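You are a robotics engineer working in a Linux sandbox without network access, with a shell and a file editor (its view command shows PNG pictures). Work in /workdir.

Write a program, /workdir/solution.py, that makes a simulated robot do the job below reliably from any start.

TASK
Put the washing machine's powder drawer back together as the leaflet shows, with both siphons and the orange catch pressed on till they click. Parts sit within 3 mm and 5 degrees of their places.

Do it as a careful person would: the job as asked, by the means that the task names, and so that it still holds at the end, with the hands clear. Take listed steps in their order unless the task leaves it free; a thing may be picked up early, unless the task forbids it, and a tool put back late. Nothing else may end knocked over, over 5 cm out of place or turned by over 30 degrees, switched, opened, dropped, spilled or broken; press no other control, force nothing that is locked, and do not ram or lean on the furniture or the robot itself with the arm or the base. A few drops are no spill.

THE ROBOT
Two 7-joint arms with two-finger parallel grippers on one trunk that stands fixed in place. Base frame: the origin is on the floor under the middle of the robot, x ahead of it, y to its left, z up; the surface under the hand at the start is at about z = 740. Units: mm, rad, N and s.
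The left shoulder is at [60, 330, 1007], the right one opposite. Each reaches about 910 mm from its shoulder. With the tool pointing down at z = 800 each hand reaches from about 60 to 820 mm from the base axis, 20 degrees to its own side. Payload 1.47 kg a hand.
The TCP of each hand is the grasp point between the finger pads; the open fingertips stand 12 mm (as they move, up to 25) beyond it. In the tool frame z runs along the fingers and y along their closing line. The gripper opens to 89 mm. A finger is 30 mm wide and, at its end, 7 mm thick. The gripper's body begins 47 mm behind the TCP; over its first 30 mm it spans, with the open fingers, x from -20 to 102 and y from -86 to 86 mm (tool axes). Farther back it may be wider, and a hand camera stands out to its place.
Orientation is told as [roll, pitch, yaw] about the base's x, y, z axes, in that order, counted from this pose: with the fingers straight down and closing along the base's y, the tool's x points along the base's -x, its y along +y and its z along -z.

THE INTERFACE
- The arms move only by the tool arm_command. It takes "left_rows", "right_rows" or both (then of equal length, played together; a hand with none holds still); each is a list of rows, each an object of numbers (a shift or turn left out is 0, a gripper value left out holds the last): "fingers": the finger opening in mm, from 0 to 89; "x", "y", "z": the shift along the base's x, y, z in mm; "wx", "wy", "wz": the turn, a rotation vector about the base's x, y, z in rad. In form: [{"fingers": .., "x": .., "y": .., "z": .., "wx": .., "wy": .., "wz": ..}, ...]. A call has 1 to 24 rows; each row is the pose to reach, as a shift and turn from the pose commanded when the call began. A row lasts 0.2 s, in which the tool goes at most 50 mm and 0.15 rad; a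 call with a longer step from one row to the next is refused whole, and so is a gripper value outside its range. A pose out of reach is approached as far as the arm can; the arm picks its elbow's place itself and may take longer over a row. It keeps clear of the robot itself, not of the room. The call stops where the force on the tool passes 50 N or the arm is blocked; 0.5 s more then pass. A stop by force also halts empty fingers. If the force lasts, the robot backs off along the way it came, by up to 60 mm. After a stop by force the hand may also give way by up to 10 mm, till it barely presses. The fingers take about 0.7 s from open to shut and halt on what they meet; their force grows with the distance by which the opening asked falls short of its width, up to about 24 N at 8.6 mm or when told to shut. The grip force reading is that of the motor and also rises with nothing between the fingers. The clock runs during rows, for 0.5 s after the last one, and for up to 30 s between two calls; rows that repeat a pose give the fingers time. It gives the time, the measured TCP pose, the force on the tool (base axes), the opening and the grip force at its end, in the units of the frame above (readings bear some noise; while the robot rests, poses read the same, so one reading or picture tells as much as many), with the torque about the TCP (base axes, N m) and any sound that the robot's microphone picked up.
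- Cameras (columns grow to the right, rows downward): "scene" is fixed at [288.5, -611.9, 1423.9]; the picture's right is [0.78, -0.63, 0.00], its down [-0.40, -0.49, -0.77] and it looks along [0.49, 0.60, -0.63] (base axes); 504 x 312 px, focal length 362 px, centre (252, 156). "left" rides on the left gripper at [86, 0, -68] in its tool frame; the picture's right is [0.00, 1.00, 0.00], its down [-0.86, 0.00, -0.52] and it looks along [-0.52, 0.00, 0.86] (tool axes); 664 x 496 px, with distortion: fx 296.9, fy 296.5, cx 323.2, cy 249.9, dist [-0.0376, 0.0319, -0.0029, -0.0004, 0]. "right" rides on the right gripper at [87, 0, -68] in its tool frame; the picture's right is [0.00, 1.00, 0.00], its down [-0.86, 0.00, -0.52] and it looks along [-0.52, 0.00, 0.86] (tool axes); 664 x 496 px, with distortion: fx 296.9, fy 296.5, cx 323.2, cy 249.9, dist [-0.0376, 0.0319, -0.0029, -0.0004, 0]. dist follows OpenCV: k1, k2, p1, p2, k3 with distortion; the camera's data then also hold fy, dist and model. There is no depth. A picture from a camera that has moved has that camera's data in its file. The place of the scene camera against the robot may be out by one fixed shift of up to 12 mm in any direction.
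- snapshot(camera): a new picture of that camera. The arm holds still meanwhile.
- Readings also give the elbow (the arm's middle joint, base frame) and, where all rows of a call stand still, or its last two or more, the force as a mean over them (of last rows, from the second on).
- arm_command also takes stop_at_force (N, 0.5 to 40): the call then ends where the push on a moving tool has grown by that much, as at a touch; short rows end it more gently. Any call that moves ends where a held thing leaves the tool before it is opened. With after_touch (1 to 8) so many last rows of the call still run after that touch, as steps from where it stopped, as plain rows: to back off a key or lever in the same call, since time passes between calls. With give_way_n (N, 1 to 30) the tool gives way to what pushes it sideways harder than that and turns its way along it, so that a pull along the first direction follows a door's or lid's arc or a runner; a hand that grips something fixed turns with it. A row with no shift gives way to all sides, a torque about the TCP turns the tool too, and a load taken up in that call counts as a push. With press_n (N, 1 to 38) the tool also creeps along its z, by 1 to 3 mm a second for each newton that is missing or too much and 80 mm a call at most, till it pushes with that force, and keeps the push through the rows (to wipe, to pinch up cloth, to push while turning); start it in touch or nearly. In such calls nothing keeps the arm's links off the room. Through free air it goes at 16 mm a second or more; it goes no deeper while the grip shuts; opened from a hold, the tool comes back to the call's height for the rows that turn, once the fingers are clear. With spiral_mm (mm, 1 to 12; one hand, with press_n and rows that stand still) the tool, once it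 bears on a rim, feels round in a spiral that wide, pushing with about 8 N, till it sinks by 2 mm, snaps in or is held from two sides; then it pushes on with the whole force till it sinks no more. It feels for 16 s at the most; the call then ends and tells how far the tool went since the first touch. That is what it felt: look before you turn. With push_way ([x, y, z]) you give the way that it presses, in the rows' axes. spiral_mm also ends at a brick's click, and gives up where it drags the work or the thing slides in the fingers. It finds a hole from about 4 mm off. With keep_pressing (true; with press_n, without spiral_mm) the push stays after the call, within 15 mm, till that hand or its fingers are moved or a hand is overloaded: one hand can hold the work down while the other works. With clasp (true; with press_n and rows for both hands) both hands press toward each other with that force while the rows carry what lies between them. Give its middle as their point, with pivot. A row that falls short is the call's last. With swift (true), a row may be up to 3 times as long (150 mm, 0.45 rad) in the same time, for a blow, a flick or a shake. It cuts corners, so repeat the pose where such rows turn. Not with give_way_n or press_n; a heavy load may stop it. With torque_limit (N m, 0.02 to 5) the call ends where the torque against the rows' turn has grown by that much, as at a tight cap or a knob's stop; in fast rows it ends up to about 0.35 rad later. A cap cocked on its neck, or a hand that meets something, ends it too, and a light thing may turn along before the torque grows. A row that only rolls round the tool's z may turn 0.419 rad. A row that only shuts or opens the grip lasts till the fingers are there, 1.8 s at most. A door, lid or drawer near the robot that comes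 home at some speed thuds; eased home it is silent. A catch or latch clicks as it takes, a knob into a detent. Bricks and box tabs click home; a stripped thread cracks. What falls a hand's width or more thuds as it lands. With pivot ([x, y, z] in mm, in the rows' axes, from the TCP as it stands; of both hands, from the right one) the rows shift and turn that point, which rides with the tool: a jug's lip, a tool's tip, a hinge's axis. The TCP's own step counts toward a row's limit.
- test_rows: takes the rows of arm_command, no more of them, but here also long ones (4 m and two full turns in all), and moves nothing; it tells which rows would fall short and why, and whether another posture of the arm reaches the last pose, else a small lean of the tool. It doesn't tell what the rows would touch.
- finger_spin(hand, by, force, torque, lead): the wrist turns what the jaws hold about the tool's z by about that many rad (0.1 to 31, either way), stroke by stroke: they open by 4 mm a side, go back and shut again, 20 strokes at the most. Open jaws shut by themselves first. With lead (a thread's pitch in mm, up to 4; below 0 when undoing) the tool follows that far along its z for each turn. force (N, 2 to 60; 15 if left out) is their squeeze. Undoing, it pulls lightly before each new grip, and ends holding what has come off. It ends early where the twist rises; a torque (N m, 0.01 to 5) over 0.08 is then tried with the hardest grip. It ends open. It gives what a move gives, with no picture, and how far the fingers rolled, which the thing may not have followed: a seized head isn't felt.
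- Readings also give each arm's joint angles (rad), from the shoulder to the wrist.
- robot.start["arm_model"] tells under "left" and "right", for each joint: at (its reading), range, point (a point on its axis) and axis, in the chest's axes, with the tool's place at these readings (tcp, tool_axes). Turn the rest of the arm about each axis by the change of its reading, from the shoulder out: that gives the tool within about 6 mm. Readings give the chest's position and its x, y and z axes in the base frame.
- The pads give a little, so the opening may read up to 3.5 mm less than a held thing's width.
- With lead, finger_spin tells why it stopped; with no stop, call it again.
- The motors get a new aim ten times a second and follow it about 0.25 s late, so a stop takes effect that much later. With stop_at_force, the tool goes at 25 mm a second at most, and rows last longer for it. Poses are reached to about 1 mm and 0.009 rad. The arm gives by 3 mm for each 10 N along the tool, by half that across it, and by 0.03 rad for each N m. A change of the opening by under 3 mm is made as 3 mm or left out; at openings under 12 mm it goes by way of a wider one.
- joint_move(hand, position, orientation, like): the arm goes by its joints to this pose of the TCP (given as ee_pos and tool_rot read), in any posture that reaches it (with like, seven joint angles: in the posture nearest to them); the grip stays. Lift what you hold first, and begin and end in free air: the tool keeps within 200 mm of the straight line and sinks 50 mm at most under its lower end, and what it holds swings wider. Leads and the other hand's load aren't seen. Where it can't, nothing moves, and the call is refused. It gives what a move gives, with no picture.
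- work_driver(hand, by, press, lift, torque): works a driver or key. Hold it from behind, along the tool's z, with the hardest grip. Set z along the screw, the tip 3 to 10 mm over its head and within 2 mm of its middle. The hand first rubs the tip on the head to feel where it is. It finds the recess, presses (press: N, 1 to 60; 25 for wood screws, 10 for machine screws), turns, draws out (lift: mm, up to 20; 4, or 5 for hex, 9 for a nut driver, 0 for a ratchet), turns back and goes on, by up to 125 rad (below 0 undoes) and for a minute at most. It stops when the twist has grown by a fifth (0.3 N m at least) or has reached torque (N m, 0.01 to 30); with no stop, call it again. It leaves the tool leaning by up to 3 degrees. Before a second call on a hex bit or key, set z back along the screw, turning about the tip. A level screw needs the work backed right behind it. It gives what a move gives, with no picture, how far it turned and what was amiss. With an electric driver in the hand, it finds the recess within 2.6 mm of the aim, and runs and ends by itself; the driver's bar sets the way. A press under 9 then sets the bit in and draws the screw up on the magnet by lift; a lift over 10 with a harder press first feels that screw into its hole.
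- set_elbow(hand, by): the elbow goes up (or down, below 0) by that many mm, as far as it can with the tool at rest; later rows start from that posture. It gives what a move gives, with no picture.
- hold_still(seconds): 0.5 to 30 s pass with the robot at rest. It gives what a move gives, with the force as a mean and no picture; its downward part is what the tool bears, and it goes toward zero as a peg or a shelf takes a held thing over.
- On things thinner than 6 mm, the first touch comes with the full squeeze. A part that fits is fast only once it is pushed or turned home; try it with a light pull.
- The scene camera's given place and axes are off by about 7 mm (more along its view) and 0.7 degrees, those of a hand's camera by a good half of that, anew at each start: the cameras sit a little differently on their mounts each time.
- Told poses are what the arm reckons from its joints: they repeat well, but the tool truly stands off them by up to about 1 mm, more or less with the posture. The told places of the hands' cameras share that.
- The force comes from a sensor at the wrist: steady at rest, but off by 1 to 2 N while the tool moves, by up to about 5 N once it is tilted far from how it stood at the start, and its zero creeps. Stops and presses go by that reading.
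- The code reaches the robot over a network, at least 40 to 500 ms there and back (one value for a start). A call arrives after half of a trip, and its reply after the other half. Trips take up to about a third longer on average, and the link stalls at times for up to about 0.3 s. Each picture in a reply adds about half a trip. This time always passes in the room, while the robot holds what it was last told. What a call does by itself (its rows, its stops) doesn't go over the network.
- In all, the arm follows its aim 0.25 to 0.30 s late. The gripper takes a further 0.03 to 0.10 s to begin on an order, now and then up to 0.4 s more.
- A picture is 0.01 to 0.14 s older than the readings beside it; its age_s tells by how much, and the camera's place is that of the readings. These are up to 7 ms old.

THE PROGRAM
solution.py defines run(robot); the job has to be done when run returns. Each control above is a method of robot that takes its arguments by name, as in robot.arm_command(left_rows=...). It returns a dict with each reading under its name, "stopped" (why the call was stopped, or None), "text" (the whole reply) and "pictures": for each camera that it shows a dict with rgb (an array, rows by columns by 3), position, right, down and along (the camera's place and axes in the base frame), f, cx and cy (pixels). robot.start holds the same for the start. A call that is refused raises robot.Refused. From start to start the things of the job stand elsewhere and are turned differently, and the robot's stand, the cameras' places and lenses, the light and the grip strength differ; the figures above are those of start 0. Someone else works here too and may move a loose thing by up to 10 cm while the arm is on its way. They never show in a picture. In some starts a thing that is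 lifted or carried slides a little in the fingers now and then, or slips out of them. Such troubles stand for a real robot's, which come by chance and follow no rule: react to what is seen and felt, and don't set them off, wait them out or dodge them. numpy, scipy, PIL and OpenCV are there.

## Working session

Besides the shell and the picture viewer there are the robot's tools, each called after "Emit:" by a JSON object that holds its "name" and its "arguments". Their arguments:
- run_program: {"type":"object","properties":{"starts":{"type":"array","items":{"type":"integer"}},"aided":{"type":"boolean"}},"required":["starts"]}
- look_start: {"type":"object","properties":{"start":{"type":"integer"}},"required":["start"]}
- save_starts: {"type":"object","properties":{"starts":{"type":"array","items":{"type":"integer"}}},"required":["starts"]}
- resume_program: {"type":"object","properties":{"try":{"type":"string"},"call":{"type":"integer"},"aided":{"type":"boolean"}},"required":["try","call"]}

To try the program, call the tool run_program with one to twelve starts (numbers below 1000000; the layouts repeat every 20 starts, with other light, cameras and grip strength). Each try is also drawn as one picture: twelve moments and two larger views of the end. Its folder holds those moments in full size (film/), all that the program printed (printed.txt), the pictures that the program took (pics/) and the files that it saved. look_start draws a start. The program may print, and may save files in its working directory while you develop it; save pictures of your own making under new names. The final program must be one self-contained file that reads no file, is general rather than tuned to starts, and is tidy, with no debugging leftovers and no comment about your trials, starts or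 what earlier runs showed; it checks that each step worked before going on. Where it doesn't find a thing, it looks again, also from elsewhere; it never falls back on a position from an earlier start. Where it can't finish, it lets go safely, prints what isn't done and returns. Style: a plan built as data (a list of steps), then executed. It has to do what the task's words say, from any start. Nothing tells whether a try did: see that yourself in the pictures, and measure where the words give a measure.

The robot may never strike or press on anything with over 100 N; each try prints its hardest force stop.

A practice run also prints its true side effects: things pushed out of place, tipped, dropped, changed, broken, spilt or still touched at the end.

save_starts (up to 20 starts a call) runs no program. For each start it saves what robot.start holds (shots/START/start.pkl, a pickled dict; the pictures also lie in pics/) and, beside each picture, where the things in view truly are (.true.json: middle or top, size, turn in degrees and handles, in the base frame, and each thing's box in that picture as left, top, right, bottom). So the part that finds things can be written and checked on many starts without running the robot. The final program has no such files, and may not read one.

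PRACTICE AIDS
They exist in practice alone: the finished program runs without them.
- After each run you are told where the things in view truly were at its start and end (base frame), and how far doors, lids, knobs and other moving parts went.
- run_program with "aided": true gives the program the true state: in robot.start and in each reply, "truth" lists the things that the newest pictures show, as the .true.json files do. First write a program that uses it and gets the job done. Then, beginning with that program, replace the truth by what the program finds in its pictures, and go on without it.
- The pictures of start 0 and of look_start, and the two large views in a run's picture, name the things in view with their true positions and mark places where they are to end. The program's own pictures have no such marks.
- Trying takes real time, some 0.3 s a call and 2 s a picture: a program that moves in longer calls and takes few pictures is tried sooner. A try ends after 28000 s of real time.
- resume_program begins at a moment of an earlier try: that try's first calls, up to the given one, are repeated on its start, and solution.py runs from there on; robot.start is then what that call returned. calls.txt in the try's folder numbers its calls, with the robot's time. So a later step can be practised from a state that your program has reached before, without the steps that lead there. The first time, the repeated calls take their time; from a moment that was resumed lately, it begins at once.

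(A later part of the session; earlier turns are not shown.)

```bash
cd /workdir && wc -l src/*.py dev/*.py && cat src/10_geometry.py src/20_vision.py
```

```text
   321 src/10_geometry.py
   356 src/20_vision.py
   201 src/30_hand.py
   176 src/40_parts.py
   271 src/50_workplace.py
   150 src/60_choices.py
   306 src/70_job.py
    70 dev/base.py
    25 dev/drop.py
    14 dev/e1.py
    30 dev/e2.py
    25 dev/e3.py
    10 dev/e4.py
   182 dev/exp2.py
    86 dev/fitgeo.py
    21 dev/g1.py
    30 dev/g2.py
    40 dev/g3.py
   168 dev/insp.py
   166 dev/job1.py
    34 dev/lib.py
    29 dev/pfit.py
    82 dev/spy.py
     4 dev/sub.py
    13 dev/t1.py
     8 dev/t10.py
    18 dev/t11.py
    16 dev/t12.py
     6 dev/t13.py
    15 dev/t14.py
    10 dev/t2.py
    22 dev/t3.py
    12 dev/t4.py
     5 dev/t5.py
     7 dev/t6.py
    15 dev/t7.py
    18 dev/t8.py
     9 dev/t9.py
     9 dev/view.py
    86 dev/vis.py
  3066 total
"""Puts a washing machine's powder drawer back together.

Every thing is a model of boxes and edges. Its pose comes from laying those edges on the pictures of
the hand cameras, and its boxes tell where fingers fit. The plan at the end of the file lists the steps.
"""
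from dataclasses import dataclass, field
from functools import cache, cached_property, partial
from itertools import product

import cv2
import numpy as np
from scipy.spatial import cKDTree
from scipy.spatial.transform import Rotation

# ---------------------------------------------------------------- rigid poses (4 x 4, mm), single or stacked

TABLE_Z = 740.0
TRAY_Z = TABLE_Z + 4
inv = np.linalg.inv
norm = np.linalg.norm


def pose(at=(0, 0, 0), turn=(0, 0, 0)):
    at, turn = np.broadcast_arrays(np.asarray(at, float), np.asarray(turn, float))
    T = np.tile(np.eye(4), (*at.shape[:-1], 1, 1))
    T[..., :3, :3] = Rotation.from_rotvec(turn.reshape(-1, 3).copy()).as_matrix().reshape(*at.shape, 3)
    T[..., :3, 3] = at
    return T


def shift(x=0.0, y=0.0, z=0.0):
    return pose(np.stack(np.broadcast_arrays(x, y, z), -1))


def spin(angle, axis=2):
    return pose(turn=np.multiply.outer(angle, np.eye(3)[axis]))


def apply(T, points):
    """Points (n x 3) under each of the poses, or one point under one pose."""
    moved_points = np.atleast_2d(points) @ np.swapaxes(T[..., :3, :3], -1, -2) + T[..., None, :3, 3]
    return moved_points if np.ndim(points) > 1 else moved_points[..., 0, :]


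def turn_of(T):
    return Rotation.from_matrix(T[..., :3, :3]).as_rotvec()


def yaw_of(T):
    return np.arctan2(T[..., 1, 0] - T[..., 0, 1], T[..., 0, 0] + T[..., 1, 1])


def lean_of(T):
    return np.arccos(np.clip(T[..., 2, 2], -1, 1))


def wrap(angle):
    return (angle + np.pi) % (2 * np.pi) - np.pi


def unit(vector):
    return vector / (norm(vector, axis=-1, keepdims=True) + 1e-9)


def heading(angle):
    return np.stack([np.cos(angle), np.sin(angle), np.zeros_like(angle)], -1)


def facing(z, x, at=(0, 0, 0)):
    """The pose whose z axis runs along z, with its x axis as near to x as can be."""
    z, x = np.broadcast_arrays(unit(z), x)
    y, T = unit(np.cross(z, x)), pose(np.zeros(z.shape) + at)
    T[..., :3, :3] = np.stack([np.cross(y, z), y, z], -1)
    return T


def turns(count):
    return np.arange(count) * 2 * np.pi / count


DOWN = spin(np.pi, 1)  # the tool pointing straight down
DIRECTIONS = np.array([np.sqrt(1 - z * z) * heading(2.39996 * k) + (0, 0, z)
                       for k, z in enumerate(np.linspace(-0.99, 0.99, 120))])

# ---------------------------------------------------------------- solids and shapes


class Solid:
    """Boxes (x0, x1, y0, y1, z0, z1) along the axes of one frame."""

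    def __init__(self, boxes):
        self.lo, self.hi = np.array(boxes, float).reshape(-1, 3, 2).transpose(2, 0, 1)
        self.centres, self.halves = (self.lo + self.hi) / 2, (self.hi - self.lo) / 2
        self.corners = np.concatenate([np.where(c, self.lo, self.hi) for c in np.ndindex(2, 2, 2)])
        self.bounds = np.array([np.where(c, self.lo.min(0), self.hi.max(0)) for c in np.ndindex(2, 2, 2)])
        self.middle, self.radius = self.bounds.mean(0), norm(np.ptp(self.bounds, axis=0)) / 2

    @cached_property
    def hull(self):
        return Solid(np.transpose([self.lo.min(0), self.hi.max(0)]))

    def lowest(self, poses):
        return (poses[..., 2, :3] @ self.corners.T).min(-1) + poses[..., 2, 3]

    def contains(self, points):
        return ((self.lo <= points[:, None]) & (points[:, None] <= self.hi)).all(2).any(1)

    def hides(self, eye, points):
        ray = (points - eye)[:, None]
        ray = np.where(np.abs(ray) < 1e-9, 1e-9, ray)
        a, b = (self.lo - eye) / ray, (self.hi - eye) / ray
        enter, leave = np.minimum(a, b).max(2), np.maximum(a, b).min(2)
        return ((enter < leave) & (enter < 1) & (leave > 0)).any(1)

    def gaps(self, other, poses):
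        """The gap to another solid at each of its poses in this one's frame; below 0 they overlap."""
        gaps = norm(apply(poses, other.middle) - self.middle, axis=1) - self.radius - other.radius
        for fixed in (self.hull, self):
            near = np.flatnonzero(gaps < 30)
            for chunk in np.array_split(near, len(near) // 200 + 1):
                gaps[chunk] = fixed.separations(other, poses[chunk])
        return gaps

    def separations(self, other, poses):
        turn = poses[:, :3, :3]
        axes = np.swapaxes(turn, 1, 2)
        crossed = np.cross(np.eye(3)[:, None], axes[:, None]).reshape(-1, 9, 3)
        crossed = np.where(norm(crossed, axis=2, keepdims=True) > 0.01, unit(crossed), (0, 0, 1))
        axes = np.concatenate([np.broadcast_to(np.eye(3), axes.shape), axes, crossed], 1)
        between = (axes @ np.swapaxes(apply(poses, other.centres), 1, 2))[..., None] - (axes @ self.centres.T)[:, :, None]
        reach = (np.abs(axes @ turn) @ other.halves.T)[..., None] + (np.abs(axes) @ self.halves.T)[:, :, None]
        return (np.abs(between) - reach).max(1).min((1, 2))


class Sketch:
    """Collects the boxes of a thing and points along its edges, step mm apart."""

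    def __init__(self, step):
        self.step, self.rows, self.boxes = step, [], []

    def fractions(self, length):
        n = int(length / self.step + 0.63)
        return (np.arange(n) + 0.5) / max(n, 1)

    def edge(self, points, face_a, face_b, smooth=False):
        faces = [np.broadcast_to(f, points.shape) for f in (face_a, face_b)]
        self.rows.append(np.hstack([points, *faces, np.tile((smooth, self.step), (len(points), 1))]))

    def loop(self, x0, x1, y0, y1, z, r=0.0, up=1, out=1):
        """A level rectangle with corners of radius r."""
        hubs = np.array([[x1 - r, y1 - r, z], [x0 + r, y1 - r, z], [x0 + r, y0 + r, z], [x1 - r, y0 + r, z]])
        for k in range(4):
            arc = heading((k + self.fractions(r * np.pi / 2)) * np.pi / 2)
            self.edge(hubs[k] + r * arc, (0, 0, up), arc * out)
            side, run = heading((k + 1) * np.pi / 2), hubs[(k + 1) % 4] - hubs[k]
            self.edge(hubs[k] + r * side + self.fractions(norm(run))[:, None] * run, (0, 0, up), side * out)
        return hubs

    def ring(self, x, y, r, z):
        self.loop(x - r, x + r, y - r, y + r, z, r)
        return self

    def block(self, x0, x1, y0, y1, z0, z1, r=0.0, wall=0.0, floor=0.0, foot=True):
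        """An upright prism; with a wall thickness, a frame; with a floor too, an open tub."""
        hubs = self.loop(x0, x1, y0, y1, z1, r)
        if foot:
            self.loop(x0, x1, y0, y1, z0, r, up=-1)
        facets = 8 if r else 1
        drop = self.fractions(z1 - z0)[:, None] * (0, 0, z0 - z1)
        for k in range(4 * facets):
            a, mid, b = heading((k + np.array([0, 0.5, 1])) * np.pi / 2 / facets)
            self.edge(hubs[k // facets] + r * mid + drop, a, b, r > 0)
        if wall:
            self.loop(x0 + wall, x1 - wall, y0 + wall, y1 - wall, z1, max(r - wall, 0), out=-1)
            xa, xb, ya, yb = x0 + 0.3 * r, x1 - 0.3 * r, y0 + 0.3 * r, y1 - 0.3 * r
            self.boxes += [(x0, x0 + wall, ya, yb, z0, z1), (x1 - wall, x1, ya, yb, z0, z1),
                           (xa, xb, y0, y0 + wall, z0, z1), (xa, xb, y1 - wall, y1, z0, z1)]
            self.boxes += [(xa, xb, ya, yb, z0, z0 + floor)] if floor else []
        else:
            insets = ((0.03, 0.76), (0.3, 0.3), (0.76, 0.03)) if r else ((0, 0),)
            self.boxes += [(x0 + a * r, x1 - a * r, y0 + b * r, y1 - b * r, z0, z1) for a, b in insets]
        return self

    def rod(self, x, y, r, z0, z1, foot=True):
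        return self.block(x - r, x + r, y - r, y + r, z0, z1, r, foot=foot)

    def shape(self):
        return Shape(self.boxes, np.vstack(self.rows))


class Shape(Solid):
    """A solid with the edges that a camera sees of it: none that lie inside it or flush between two boxes."""

    def __init__(self, boxes, rows):
        super().__init__(boxes)
        self.boxes, self.rows = np.array(boxes), rows
        P, a, b = rows[:, :3], rows[:, 3:6], rows[:, 6:9]
        past_a, past_b, past_both = (self.contains(P + 0.3 * d) for d in (a - b, b - a, a + b))
        real = np.where(past_both, past_a != past_b, past_a == past_b)
        outward = np.where((past_both & past_a)[:, None], b - a, np.where((past_both & past_b)[:, None], a - b, a + b))
        self.points, self.lifted, self.face_a, self.face_b = P[real], (P + 0.25 * outward)[real], a[real], b[real]
        self.along, self.smooth, self.spacing = unit(np.cross(a, b))[real], rows[real, 9] > 0, rows[real, 10]

    def plus(self, other, at):
        """This shape with another one fixed to it."""
        both = Shape(np.vstack([self.boxes, other.boxes + np.repeat(at, 2)]),
                     np.vstack([self.rows, other.rows + np.pad(at, (0, 8))]))
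        both.filling = self.filling[~other.hull.hides(np.array([0, 0, 500.0]), self.filling - at)]
        return both

    def visible(self, eye):
        """Indices of the edge points that show from the eye."""
        ray = eye - self.points
        a, b = (ray * self.face_a).sum(1) > 0, (ray * self.face_b).sum(1) > 0
        index = np.flatnonzero(np.where(self.smooth, a != b, a | b))
        return index[~self.hides(eye, self.lifted[index])]

    @cached_property
    def filling(self):
        """Points spread through the inside."""
        rng, volume = np.random.default_rng(0), self.halves.prod(1)
        box = rng.choice(len(volume), 24, p=volume / volume.sum())
        return self.centres[box] + self.halves[box] * rng.uniform(-0.8, 0.8, (24, 3))

    @cached_property
    def outlines(self):
        """For each of DIRECTIONS, edge points spread evenly over the outline seen from there."""
        table = []
        for direction in DIRECTIONS:
            index = self.visible(self.middle + (300 + 2 * self.radius) * direction)
            run = np.cumsum(self.spacing[index] * norm(np.cross(self.along[index], direction), axis=1))
            table.append(index[np.searchsorted(run, (np.arange(40) + 0.5) / 40 * run[-1])])
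        return np.array(table)


LANE_Y = 31.75


def drawer_shape():
    """The origin is under the middle of its body; x runs toward the rail for the front."""
    s = Sketch(4).block(-124.8, 124.8, -64.75, 64.75, 0, 49.7, r=5, wall=2.5, floor=2.5, foot=False)
    s.block(-99, 122.3, -1.4, 1.4, 2.5, 49.8, foot=False)
    s.boxes.append((63, 66, -62, -1.4, 0, 25))
    s.step = 2.5
    s.block(-124.9, -99, -11.9, 11.9, 44.8, 49.8, foot=False)
    s.loop(-115.85, -108.15, -5.85, 5.85, 58.1)
    s.boxes.append((-116, -108, -6, 6, 49.8, 58))
    s.block(124.8, 129.1, -29.8, 29.8, 8, 49.8, foot=False).block(129.2, 133.3, -40, 40, 8, 47.3)
    for x, side in ((-5, 1), (-30, -1)):
        for lane_edge, (x0, x1) in product(((1.4, 6.1), (57.5, 62.25)), ((2.5, 5.8), (-5.8, -2.5))):
            s.block(x + x0, x + x1, *sorted(np.multiply(lane_edge, side)), 2.5, 42.3, foot=False)
    for x in (-60, 40):
        s.step = 3
        s.ring(x, LANE_Y, 15, 4).rod(x, LANE_Y, 11.5, 2.5, 8, foot=False)
        s.step = 1.5
        s.rod(x, LANE_Y, 4.05, 8, 40.1, foot=False).ring(x, LANE_Y, 2.9, 40.1)
    return s.shape()


def plate_shape(notch=0.0):
    s = Sketch(1.5).block(-2.05, 2.05, -29.5, 29.5, 0.4 + notch, 43.8)
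    if notch:
        s.block(-2.05, 2.05, -29.5, -12, 0.4, 0.4 + notch).block(-2.05, 2.05, 12, 29.5, 0.4, 0.4 + notch)
    return s.block(-1.9, 1.9, -11.3, 11.3, 43.8, 61.4, foot=False).shape()


def siphon_shape():
    return Sketch(1.5).rod(0, 0, 10.5, 0.3, 37.5).ring(0, 0, 10.6, 34).shape()


def insert_shape():
    s = Sketch(2).block(-27.45, 27.45, -29.2, 29.2, 0.9, 39.7, r=4.3, wall=2.45, floor=2.45)
    s.block(-2, 2, -26.75, 26.75, 3.35, 39.7, foot=False)
    return s.block(-2, 2, -12.4, 12.4, 39.7, 63.1, foot=False).shape()


def lid_shape():
    s = Sketch(2).block(-54.9, 54.9, -31.5, 31.5, 8, 10.8).rod(0, 0, 14.5, 10.8, 24).ring(0, 0, 11, 24.35)
    return s.block(-53.3, 53.3, -28.85, 28.85, 0, 8).shape()


def catch_shape():
    return Sketch(1.2).block(-10.05, 10.05, -12, 12, 0, 13.7).shape()


def front_shape():
    s = Sketch(2.5).block(-1.7, 10, -84.7, 84.7, 1.8, 70.8, r=1.5).block(-10.35, -1.7, -46, 46, 49, 54.6)
    return s.block(-10.35, -1.7, -46, -30.9, 2.7, 49).block(-10.35, -1.7, 30.9, 46, 2.7, 49).shape()


def tray_shape(half_depth, holders):
    s = Sketch(4).block(-120, 120, -half_depth, half_depth, 0, 10, r=12, wall=2.5, floor=4, foot=False)
    s.step = 6
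    for x, y, half_x, half_y, top in holders:
        s.block(x - half_x, x + half_x, y - half_y, y + half_y, 4, top, wall=2)
    return s.shape()


def tip_depth(opening):
    """How far the fingertips stand beyond the TCP."""
    return np.interp(opening, (0, 12, 22, 35, 50, 70, 89), (24.5, 25.2, 25.2, 24.4, 22.5, 18.6, 12.3))


def finger_boxes(opening, margin=0.0):
    tip, y = tip_depth(opening), opening / 2
    links = [(15, y, y + 7.5, tip - 18, tip), (15, y, y + 12.5, tip - 40, tip - 18),
             (19, y - 1, y + 23, tip - 56, tip - 37), (19, min(y, 10), y + 42, -60, tip - 54)]
    boxes = [(-x, x, *sorted((side * y0, side * y1)), z0, z1) for x, y0, y1, z0, z1 in links for side in (-1, 1)]
    return np.array(boxes + [(-21, 38, -86, 86, -77, -47)]) + np.tile((-margin, margin), 3)


@cache
def gripper(opening, wider):
    """The fingers as they sweep between two openings, the gripper's body, its camera and the wrist."""
    a, b = finger_boxes(opening), finger_boxes(wider)
    body = [(-38, 38, -86, 86, -110, -77), (30, 112, -24, 24, -115, -47), (-50, 50, -60, 60, -290, -110)]
    return Solid(np.vstack([np.where([True, False] * 3, np.minimum(a, b), np.maximum(a, b)), body]))


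FOREARM = Solid([(-52, 52, -52, 52, -52, 350)])

# ---------------------------------------------------------------- pictures

# Each colour is a stretch in the plane of log(red / green) and log(blue / green).
# The last one lies between two others and takes no pixels from them.
COLOURS = {
    "wood": ((0.09, -0.15), (0.2, -0.3)), "grey": ((0.0, -0.03), (-0.07, 0.1)),
    "pale blue": ((-0.2, 0.19), (-0.26, 0.23)), "teal": ((-0.27, 0.03), (-1.0, 0.05)),
    "blue": ((-0.1, 0.29), (-1.2, 0.85)), "green": ((-0.25, -0.17), (-1.6, -1.1)),
< truncated lines 372-452 >
...s=-1, keepdims=True) + 1e-9
        normal = tangent[..., ::-1] / length * np.array([1, -1], C.dtype)
        gain = np.concatenate([normal, -(normal * xy).sum(-1, keepdims=True)], -1) * self.focal / C[..., 2:]
        return self.pixels(C), normal, gain, length[..., 0]

    def outline(self, shape, T, screens=()):
        """Pixel, normal, pixels per mm and place in the camera's frame of the shape's edge points that show."""
        M = inv(self.camera) @ T
        index = shape.visible(inv(M)[:3, 3])
        index = index[self.shows(apply(T, shape.lifted[index]), screens)]
        C = apply(M, shape.points[index])
        *terms, length = self.edge_terms(C, shape.along[index] @ M[:3, :3].T)
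        return [term[length > 0.25] for term in (*terms, C)]


def sample(image, uv):
    uv = uv.astype(np.float32)
    return cv2.remap(image, uv[..., 0], uv[..., 1], cv2.INTER_CUBIC, borderMode=cv2.BORDER_REPLICATE)


# ---------------------------------------------------------------- fitting a shape near a known pose


def twist_rows(gain, points):
    return np.concatenate([gain, np.cross(points, gain)], -1)


class Edges:
    """The pictures' edges about a shape's outline, and how a small move along and about frame shifts it."""

    def __init__(self, shape, T, views, frame, span, screens):
        slopes, by_shape, by_camera = [np.zeros((0, 4 * span + 3))], [np.zeros((0, 6))], [np.zeros((0, 6))]
        for view in views:
            uv, normal, gain, C = view.outline(shape, T, screens)
            if len(uv):
                K = inv(frame) @ view.camera
                slopes.append(view.slopes(uv, normal, span))
                by_shape.append(twist_rows(gain @ K[:3, :3].T, apply(K, C)))
                by_camera.append(-twist_rows(gain, C))
        slope, self.by_shape, self.by_camera = np.vstack(slopes), np.vstack(by_shape), np.vstack(by_camera)
        before, at, after = slope[:, :-2], slope[:, 1:-1], slope[:, 2:]
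        self.span, self.count, self.sharpness = span, len(slope), at * ((at > before) & (at >= after))
        between = (self.sharpness > 0) * 0.25 * (before - after) / np.minimum(before - 2 * at + after, -1e-6)
        self.offsets = np.arange(-span, span + 0.1, 0.5) + between
        self.weights = np.clip((self.sharpness - 2) / 7, 0, 1)

    def search(self, slack):
        """The move within slack that lays most of the outline on edges, by a swarm that draws together."""
        rng = np.random.default_rng(0)
        rows = rng.permutation(self.count)[:400]
        J, marks = (self.by_shape[rows] * slack).astype(np.float32), np.sqrt(self.weights[rows]).astype(np.float32)
        swarm, stiff = rng.normal(size=(6000, 6)) * rng.uniform(0.2, 1.3, (6000, 1)), J.T @ J / len(J)
        wide = np.pad(marks, ((0, 0), (13, 13)))
        for blur in (2.5, 2, 1.5, 1.2, 1, 0.8, 0.7):
            bell = np.exp(-0.5 * (np.arange(-12, 13) / 2 / blur) ** 2)
            merit = np.max([b * wide[:, k:k + marks.shape[1] + 2] for k, b in enumerate(bell)], 0)
            cells = np.clip(2 * (swarm.astype(np.float32) @ J.T + self.span) + 1.5, 0, merit.shape[1] - 1).astype(int)
            score = merit[np.arange(len(J)), cells].mean(1) - 0.006 * (swarm ** 2).sum(1)
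            best = swarm[np.argsort(-score)[:60]]
            stir = rng.multivariate_normal(np.zeros(6), inv(stiff * 2 / blur ** 2 + 4 * np.eye(6)), 1500)
            swarm = np.vstack([best, np.repeat(best, 25, axis=0) + stir])
        return best[0] * slack

    def solve(self, J, reach, slack, strain):
        """A least-squares step onto the nearest edges, against the springs of slack, and its score."""
        merit = np.minimum(self.sharpness, 25) * np.exp(-0.5 * (self.offsets / reach) ** 2)
        nearest = np.arange(self.count), merit.argmax(1)
        offset, weight = self.offsets[nearest], self.weights[nearest] * (merit[nearest] > 0.3)
        step = robust_step(J, offset, weight, reach, slack, strain)
        return step, float(np.mean(np.sqrt(weight) * np.exp(-0.5 * ((offset - J @ step) / 0.6) ** 2)))


def robust_step(J, offset, weight, reach, slack, strain):
    springs, step = np.diag(np.asarray(slack, float) ** -2), np.zeros(J.shape[1])
    for _ in range(3):
        w = weight / (1 + ((offset - J @ step) / (0.45 * reach)) ** 2)
        step = np.linalg.solve(J.T @ (J * w[:, None]) + springs, J.T @ (w * offset) - springs @ strain)
    return step


def moved(T, frame, step):
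    return frame @ pose(step[:3], step[3:]) @ inv(frame) @ T


@dataclass
class Sighting:
    T: np.ndarray
    score: float = 0.0  # the share of the outline that lies on edges
    count: int = 0      # how many points of the outline show


def fit(shape, T, views, slack, screens=(), frame=None, search=True):
    """Moves a shape onto the pictures' edges, as far along and about the axes of frame as slack allows."""
    frame, strain = shift(*apply(T, shape.middle)) if frame is None else frame, np.zeros(6)
    for reach in (None, 1.5, 1.2, 1, 0.8)[0 if search else 1:]:
        edges = Edges(shape, T, views, frame, 6 if reach else 45, screens)
        if edges.count < 20:
            return Sighting(T)
        step, score = edges.solve(edges.by_shape, reach, slack, strain) if reach else (edges.search(slack), 0.0)
        T, strain = moved(T, frame, step), strain + step
    return Sighting(T, score, edges.count)


def calibrate(hand, shape, T, views, screens):
    """Finds how the hand's camera truly sits on its mount, from several views of one standing shape."""
    slack, strain = (4, 4, 4, 0.01, 0.01, 0.01, 20, 20, 0.002, 1e-4, 1e-4, 0.2), np.zeros(12)
    marks = (shape.middle + np.vstack([np.eye(3), -np.eye(3)]) * (100, 60, 25)).repeat(3, axis=0)
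    gain = np.tile(np.diag([10.0, 10, 5]), (6, 1))
    seen = [(view, fit(shape, T, [view], (6, 6, 6, 0.01, 0.01, 0.03), screens)) for view in views]
    seen = [(view, apply(inv(view.camera) @ found.T, marks)) for view, found in seen if found.score > 0.45]
    if len(seen) < 3:
        return Sighting(T)
    for reach in (None, None, None, 1.5, 1.2, 1, 0.8):
        if reach:
            edges = Edges(shape, T, views, T, 6, screens)
            step, score = edges.solve(np.hstack([edges.by_camera, edges.by_shape]), reach, slack, strain)
        else:
            placed = [inv(view.camera) @ T for view, _ in seen]
            J = np.block([[-twist_rows(gain, apply(M, marks)), twist_rows(gain @ M[:3, :3], marks)] for M in placed])
            offset = np.concatenate([(gain * (C - apply(M, marks))).sum(1) for (_, C), M in zip(seen, placed)])
            step = robust_step(J, offset, np.ones(len(J)), 25, slack, strain)
        T, strain = moved(T, T, step[6:]), strain + step
        hand.mount_error = hand.mount_error @ pose(step[:3], step[3:6])
    return Sighting(T, score, edges.count)


# ---------------------------------------------------------------- finding a thing anywhere in a region


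class Clues:
    """What one picture offers for a thing of one colour, leaving out the edges of the things known."""

    def __init__(self, view, colour, known):
        self.view, self.back, self.mask = view, inv(view.camera), view.masks[colour]
        edges, bearing = view.contours
        taken = np.zeros(edges.shape, np.uint8)
        for T, shape in known:
            uv, normal, gain, _ = view.outline(shape, T)
            run = normal[:, ::-1] * (1, -1) * norm(gain[:, :2], axis=1, keepdims=True) * np.median(shape.spacing) * 0.6
            cv2.polylines(taken, np.stack([uv - run, uv + run], 1).round().astype(np.int32), False, 1, 2)
        solid = cv2.morphologyEx(self.mask.astype(np.uint8), cv2.MORPH_OPEN, np.ones((2, 2)))
        edges = edges & (cv2.dilate(solid, np.ones((5, 5))) > 0) & (taken == 0)
        self.far = np.stack([cv2.distanceTransform(
            (~(edges & (np.abs((bearing - k + 4) % 8 - 4) < 1.1))).astype(np.uint8), cv2.DIST_L2, 5).clip(0, 99)
            for k in range(8)])

    def nearness(self, points, tolerance):
        """How near to an edge each point of the base frame appears, and whether it is in the picture."""
        C = apply(self.back, points)
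        uv = self.view.pixels(C)
        far = self.far.min(0)[self.view.cells(uv)] * C[:, 2] / self.view.focal
        return np.exp(-0.5 * (far / tolerance) ** 2), self.view.inside(uv)

    def match(self, shape, poses, tolerance, pull):
        """For many poses at once: outline on edges, outline in view, filling in colour, filling in view, pull."""
        view, M = self.view, (self.back @ poses).astype(np.float32)
        turn, at = M[:, :3, :3].transpose(0, 2, 1), M[:, None, :3, 3]
        index = shape.outlines[((-(turn @ M[:, :3, 3:])[..., 0] - shape.middle) @ DIRECTIONS.T).argmax(1)]
        C = shape.points.astype(np.float32)[index] @ turn + at
        uv, normal, gain, _ = view.edge_terms(C, shape.along.astype(np.float32)[index] @ turn)
        bearing = np.round(np.arctan2(normal[..., 1], normal[..., 0]) * 8 / np.pi).astype(int) % 8
        far, shown = self.far[(bearing, *view.cells(uv))], view.inside(uv)
        weight = shown / (1 + (far * C[..., 2] / view.focal / tolerance) ** 2)
        filling = view.pixels(shape.filling.astype(np.float32) @ turn + at)
        within = view.inside(filling)
        sums = [weight.sum(1), shown.sum(1), (self.mask[view.cells(filling)] & within).sum(1), within.sum(1)]
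        if pull:
            behind, ahead = (self.far[(bearing, *view.cells(uv + k * normal))] for k in (-1.5, 1.5))
            middle = shape.middle @ turn + at[:, 0]
            J = twist_rows(gain @ self.back[:3, :3], (C - middle[:, None]) @ self.back[:3, :3])
            weighted = (J * weight[..., None] ** 2).transpose(0, 2, 1)
            sums += [weighted @ J, weighted @ (far * np.clip((behind - ahead) / 2, -1, 1))[..., None]]
        return sums


def judge(clues, shape, poses, tolerance, slack=None):
    """Scores many poses; with slack, also pulls each one a step toward the edges."""
    chunks = np.array_split(poses, len(poses) // 3000 + 1)
    sums = [[sum(terms) for terms in zip(*(c.match(shape, chunk, tolerance, slack is not None) for c in clues))]
            for chunk in chunks]
    on_edges, outline, coloured, filling, *pull = (np.concatenate(terms) for terms in zip(*sums))
    score = on_edges / (outline + 20) * (0.3 + 0.7 * coloured / (filling + 1))
    if pull:
        step = np.linalg.solve(pull[0] + np.diag(np.asarray(slack, float) ** -2), pull[1])[..., 0]
        middle, poses = poses[:, :3, :3] @ shape.middle + poses[:, :3, 3], poses.copy()
        poses[:, :3, :3] = Rotation.from_rotvec(step[:, 3:]).as_matrix() @ poses[:, :3, :3]
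        poses[:, :3, 3] = middle + step[:, :3] - poses[:, :3, :3] @ shape.middle
    return score, poses


def guesses(shape, clues, region, rests, count):
    """Random poses that put some edge of the shape where all pictures have one: on its rests, or else any."""
    rng = np.random.default_rng(0)
    spots, weight = rng.uniform(*region, (200000, 3)), 1.0
    for clue in clues:
        near, shown = clue.nearness(spots, 2 + shape.radius / 20)
        weight = weight * np.where(shown, near + 0.01, 0.1)
    spots = spots[rng.choice(len(spots), count, p=weight / weight.sum())]
    if rests is None:
        poses, free = pose(turn=Rotation.from_quat(rng.normal(size=(count, 4))).as_rotvec()), slice(3)
    else:
        poses, free = spin(rng.uniform(0, 2 * np.pi, count)) @ rests[rng.integers(len(rests), size=count)], slice(2)
    touch = (poses[:, :3, :3] @ shape.points[rng.integers(len(shape.points), size=count), :, None])[..., 0]
    poses[:, free, 3] = (spots - touch)[:, free]
    return poses


def find(thing, views, region, known, rests, tumbled=False):
    """The likeliest pose of a thing in a region, among the known things: on one of its rests or, if tumbled, anyhow."""
    shape, clues = thing.shape, [Clues(view, thing.colour, known) for view in views]
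    poses, reach = guesses(shape, clues, region, rests, 20000), 2 + shape.radius / 8
    slack = (4, 4, 4, 0.2, 0.2, 0.2) if tumbled else (4, 4, 0.01, 1e-4, 1e-4, 0.1)
    if tumbled:
        poses = np.concatenate([poses, guesses(shape, clues, region, None, 60000)])
    rounds = [(1.0, 2500), (1.0, 2000), (0.7, 1200), (0.7, 800), (0.5, 500), (0.5, 400), (0.3, 300), (0.2, 200)]
    for number, (share, keep) in enumerate(rounds):
        score, poses = judge(clues, shape, poses, max(reach * share, 1.2), slack if number else None)
        if tumbled and number > 2:
            score *= footing(shape, poses, known, 2 + reach * share)
        poses = poses[np.argsort(-score)[:keep]]
    finalists = []
    for T in poses:
        if len(finalists) < 4 and all(thing.apart(T, other) > 3 + shape.radius / 10 for other in finalists):
            finalists.append(T)
    finalists += [T for T in finalists[0] @ thing.mistaken_for if tumbled or abs(T[2, 2] - finalists[0][2, 2]) < 0.1]
    slack = (2, 2, 2, 0.04, 0.04, 0.04) if tumbled else (3, 3, 2, 0.005, 0.005, 0.04)
    return max((refit(thing, T, views, slack, known, tumbled) for T in finalists), key=evidence)


def clearance(solid, poses, known):
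    """The gap between a solid, at each of its poses, and the table or the nearest of the known things."""
    return np.min([solid.lowest(poses) - TABLE_Z, *(other.gaps(solid, inv(T) @ poses) for T, other in known)], 0)


def footing(shape, poses, known, tolerance):
    """Near 1 for the poses in which a shape rests on something, less where it floats or sinks in."""
    return 1 / (1 + (clearance(shape, poses, known) / (2 * tolerance)) ** 4)


def refit(thing, T, views, slack, known, tumbled=False):
    """A fit, marked down where the colour is wrong or a tumbled thing couldn't lie so."""
    sighting = fit(thing.shape, T, views, slack, known)
    filling, hits = apply(sighting.T, thing.shape.filling), []
    for view in views:
        shown = filling[view.shows(filling, known)]
        hits += list(view.at(view.masks[thing.colour], shown))
    sighting.score *= min(1.0, 0.2 + 1.2 * np.mean(hits)) if hits else 0.5
    if tumbled:
        sighting.score *= footing(thing.shape, sighting.T[None], known, 3)[0]
    if thing.clicks:
        sighting.score *= 1 + 0.2 * socket_vote(sighting.T, views, known)
    return sighting


def socket_vote(T, views, known):
    """From -1 to 1: whether the underside has the dark middle of a socket, in the views that show it."""
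    points, votes = apply(T, np.concatenate([r * heading(turns(4)) for r in (1.5, 3, 7.5, 9)])), []
    for view in views:
        if T[:3, 2] @ unit((T - view.camera)[:3, 3]) > 0.22 and view.shows(points, known).all():
            light = view.at(view.image[..., 1], points)
            votes.append(np.tanh((0.86 - light[:8].mean() / (np.median(light[8:]) + 1)) / 0.06))
    return np.mean(votes) if votes else 0.0


def evidence(sighting):
    return (sighting.score - 0.24) * (np.sqrt(sighting.count) if sighting.score > 0.24 else 1)
```

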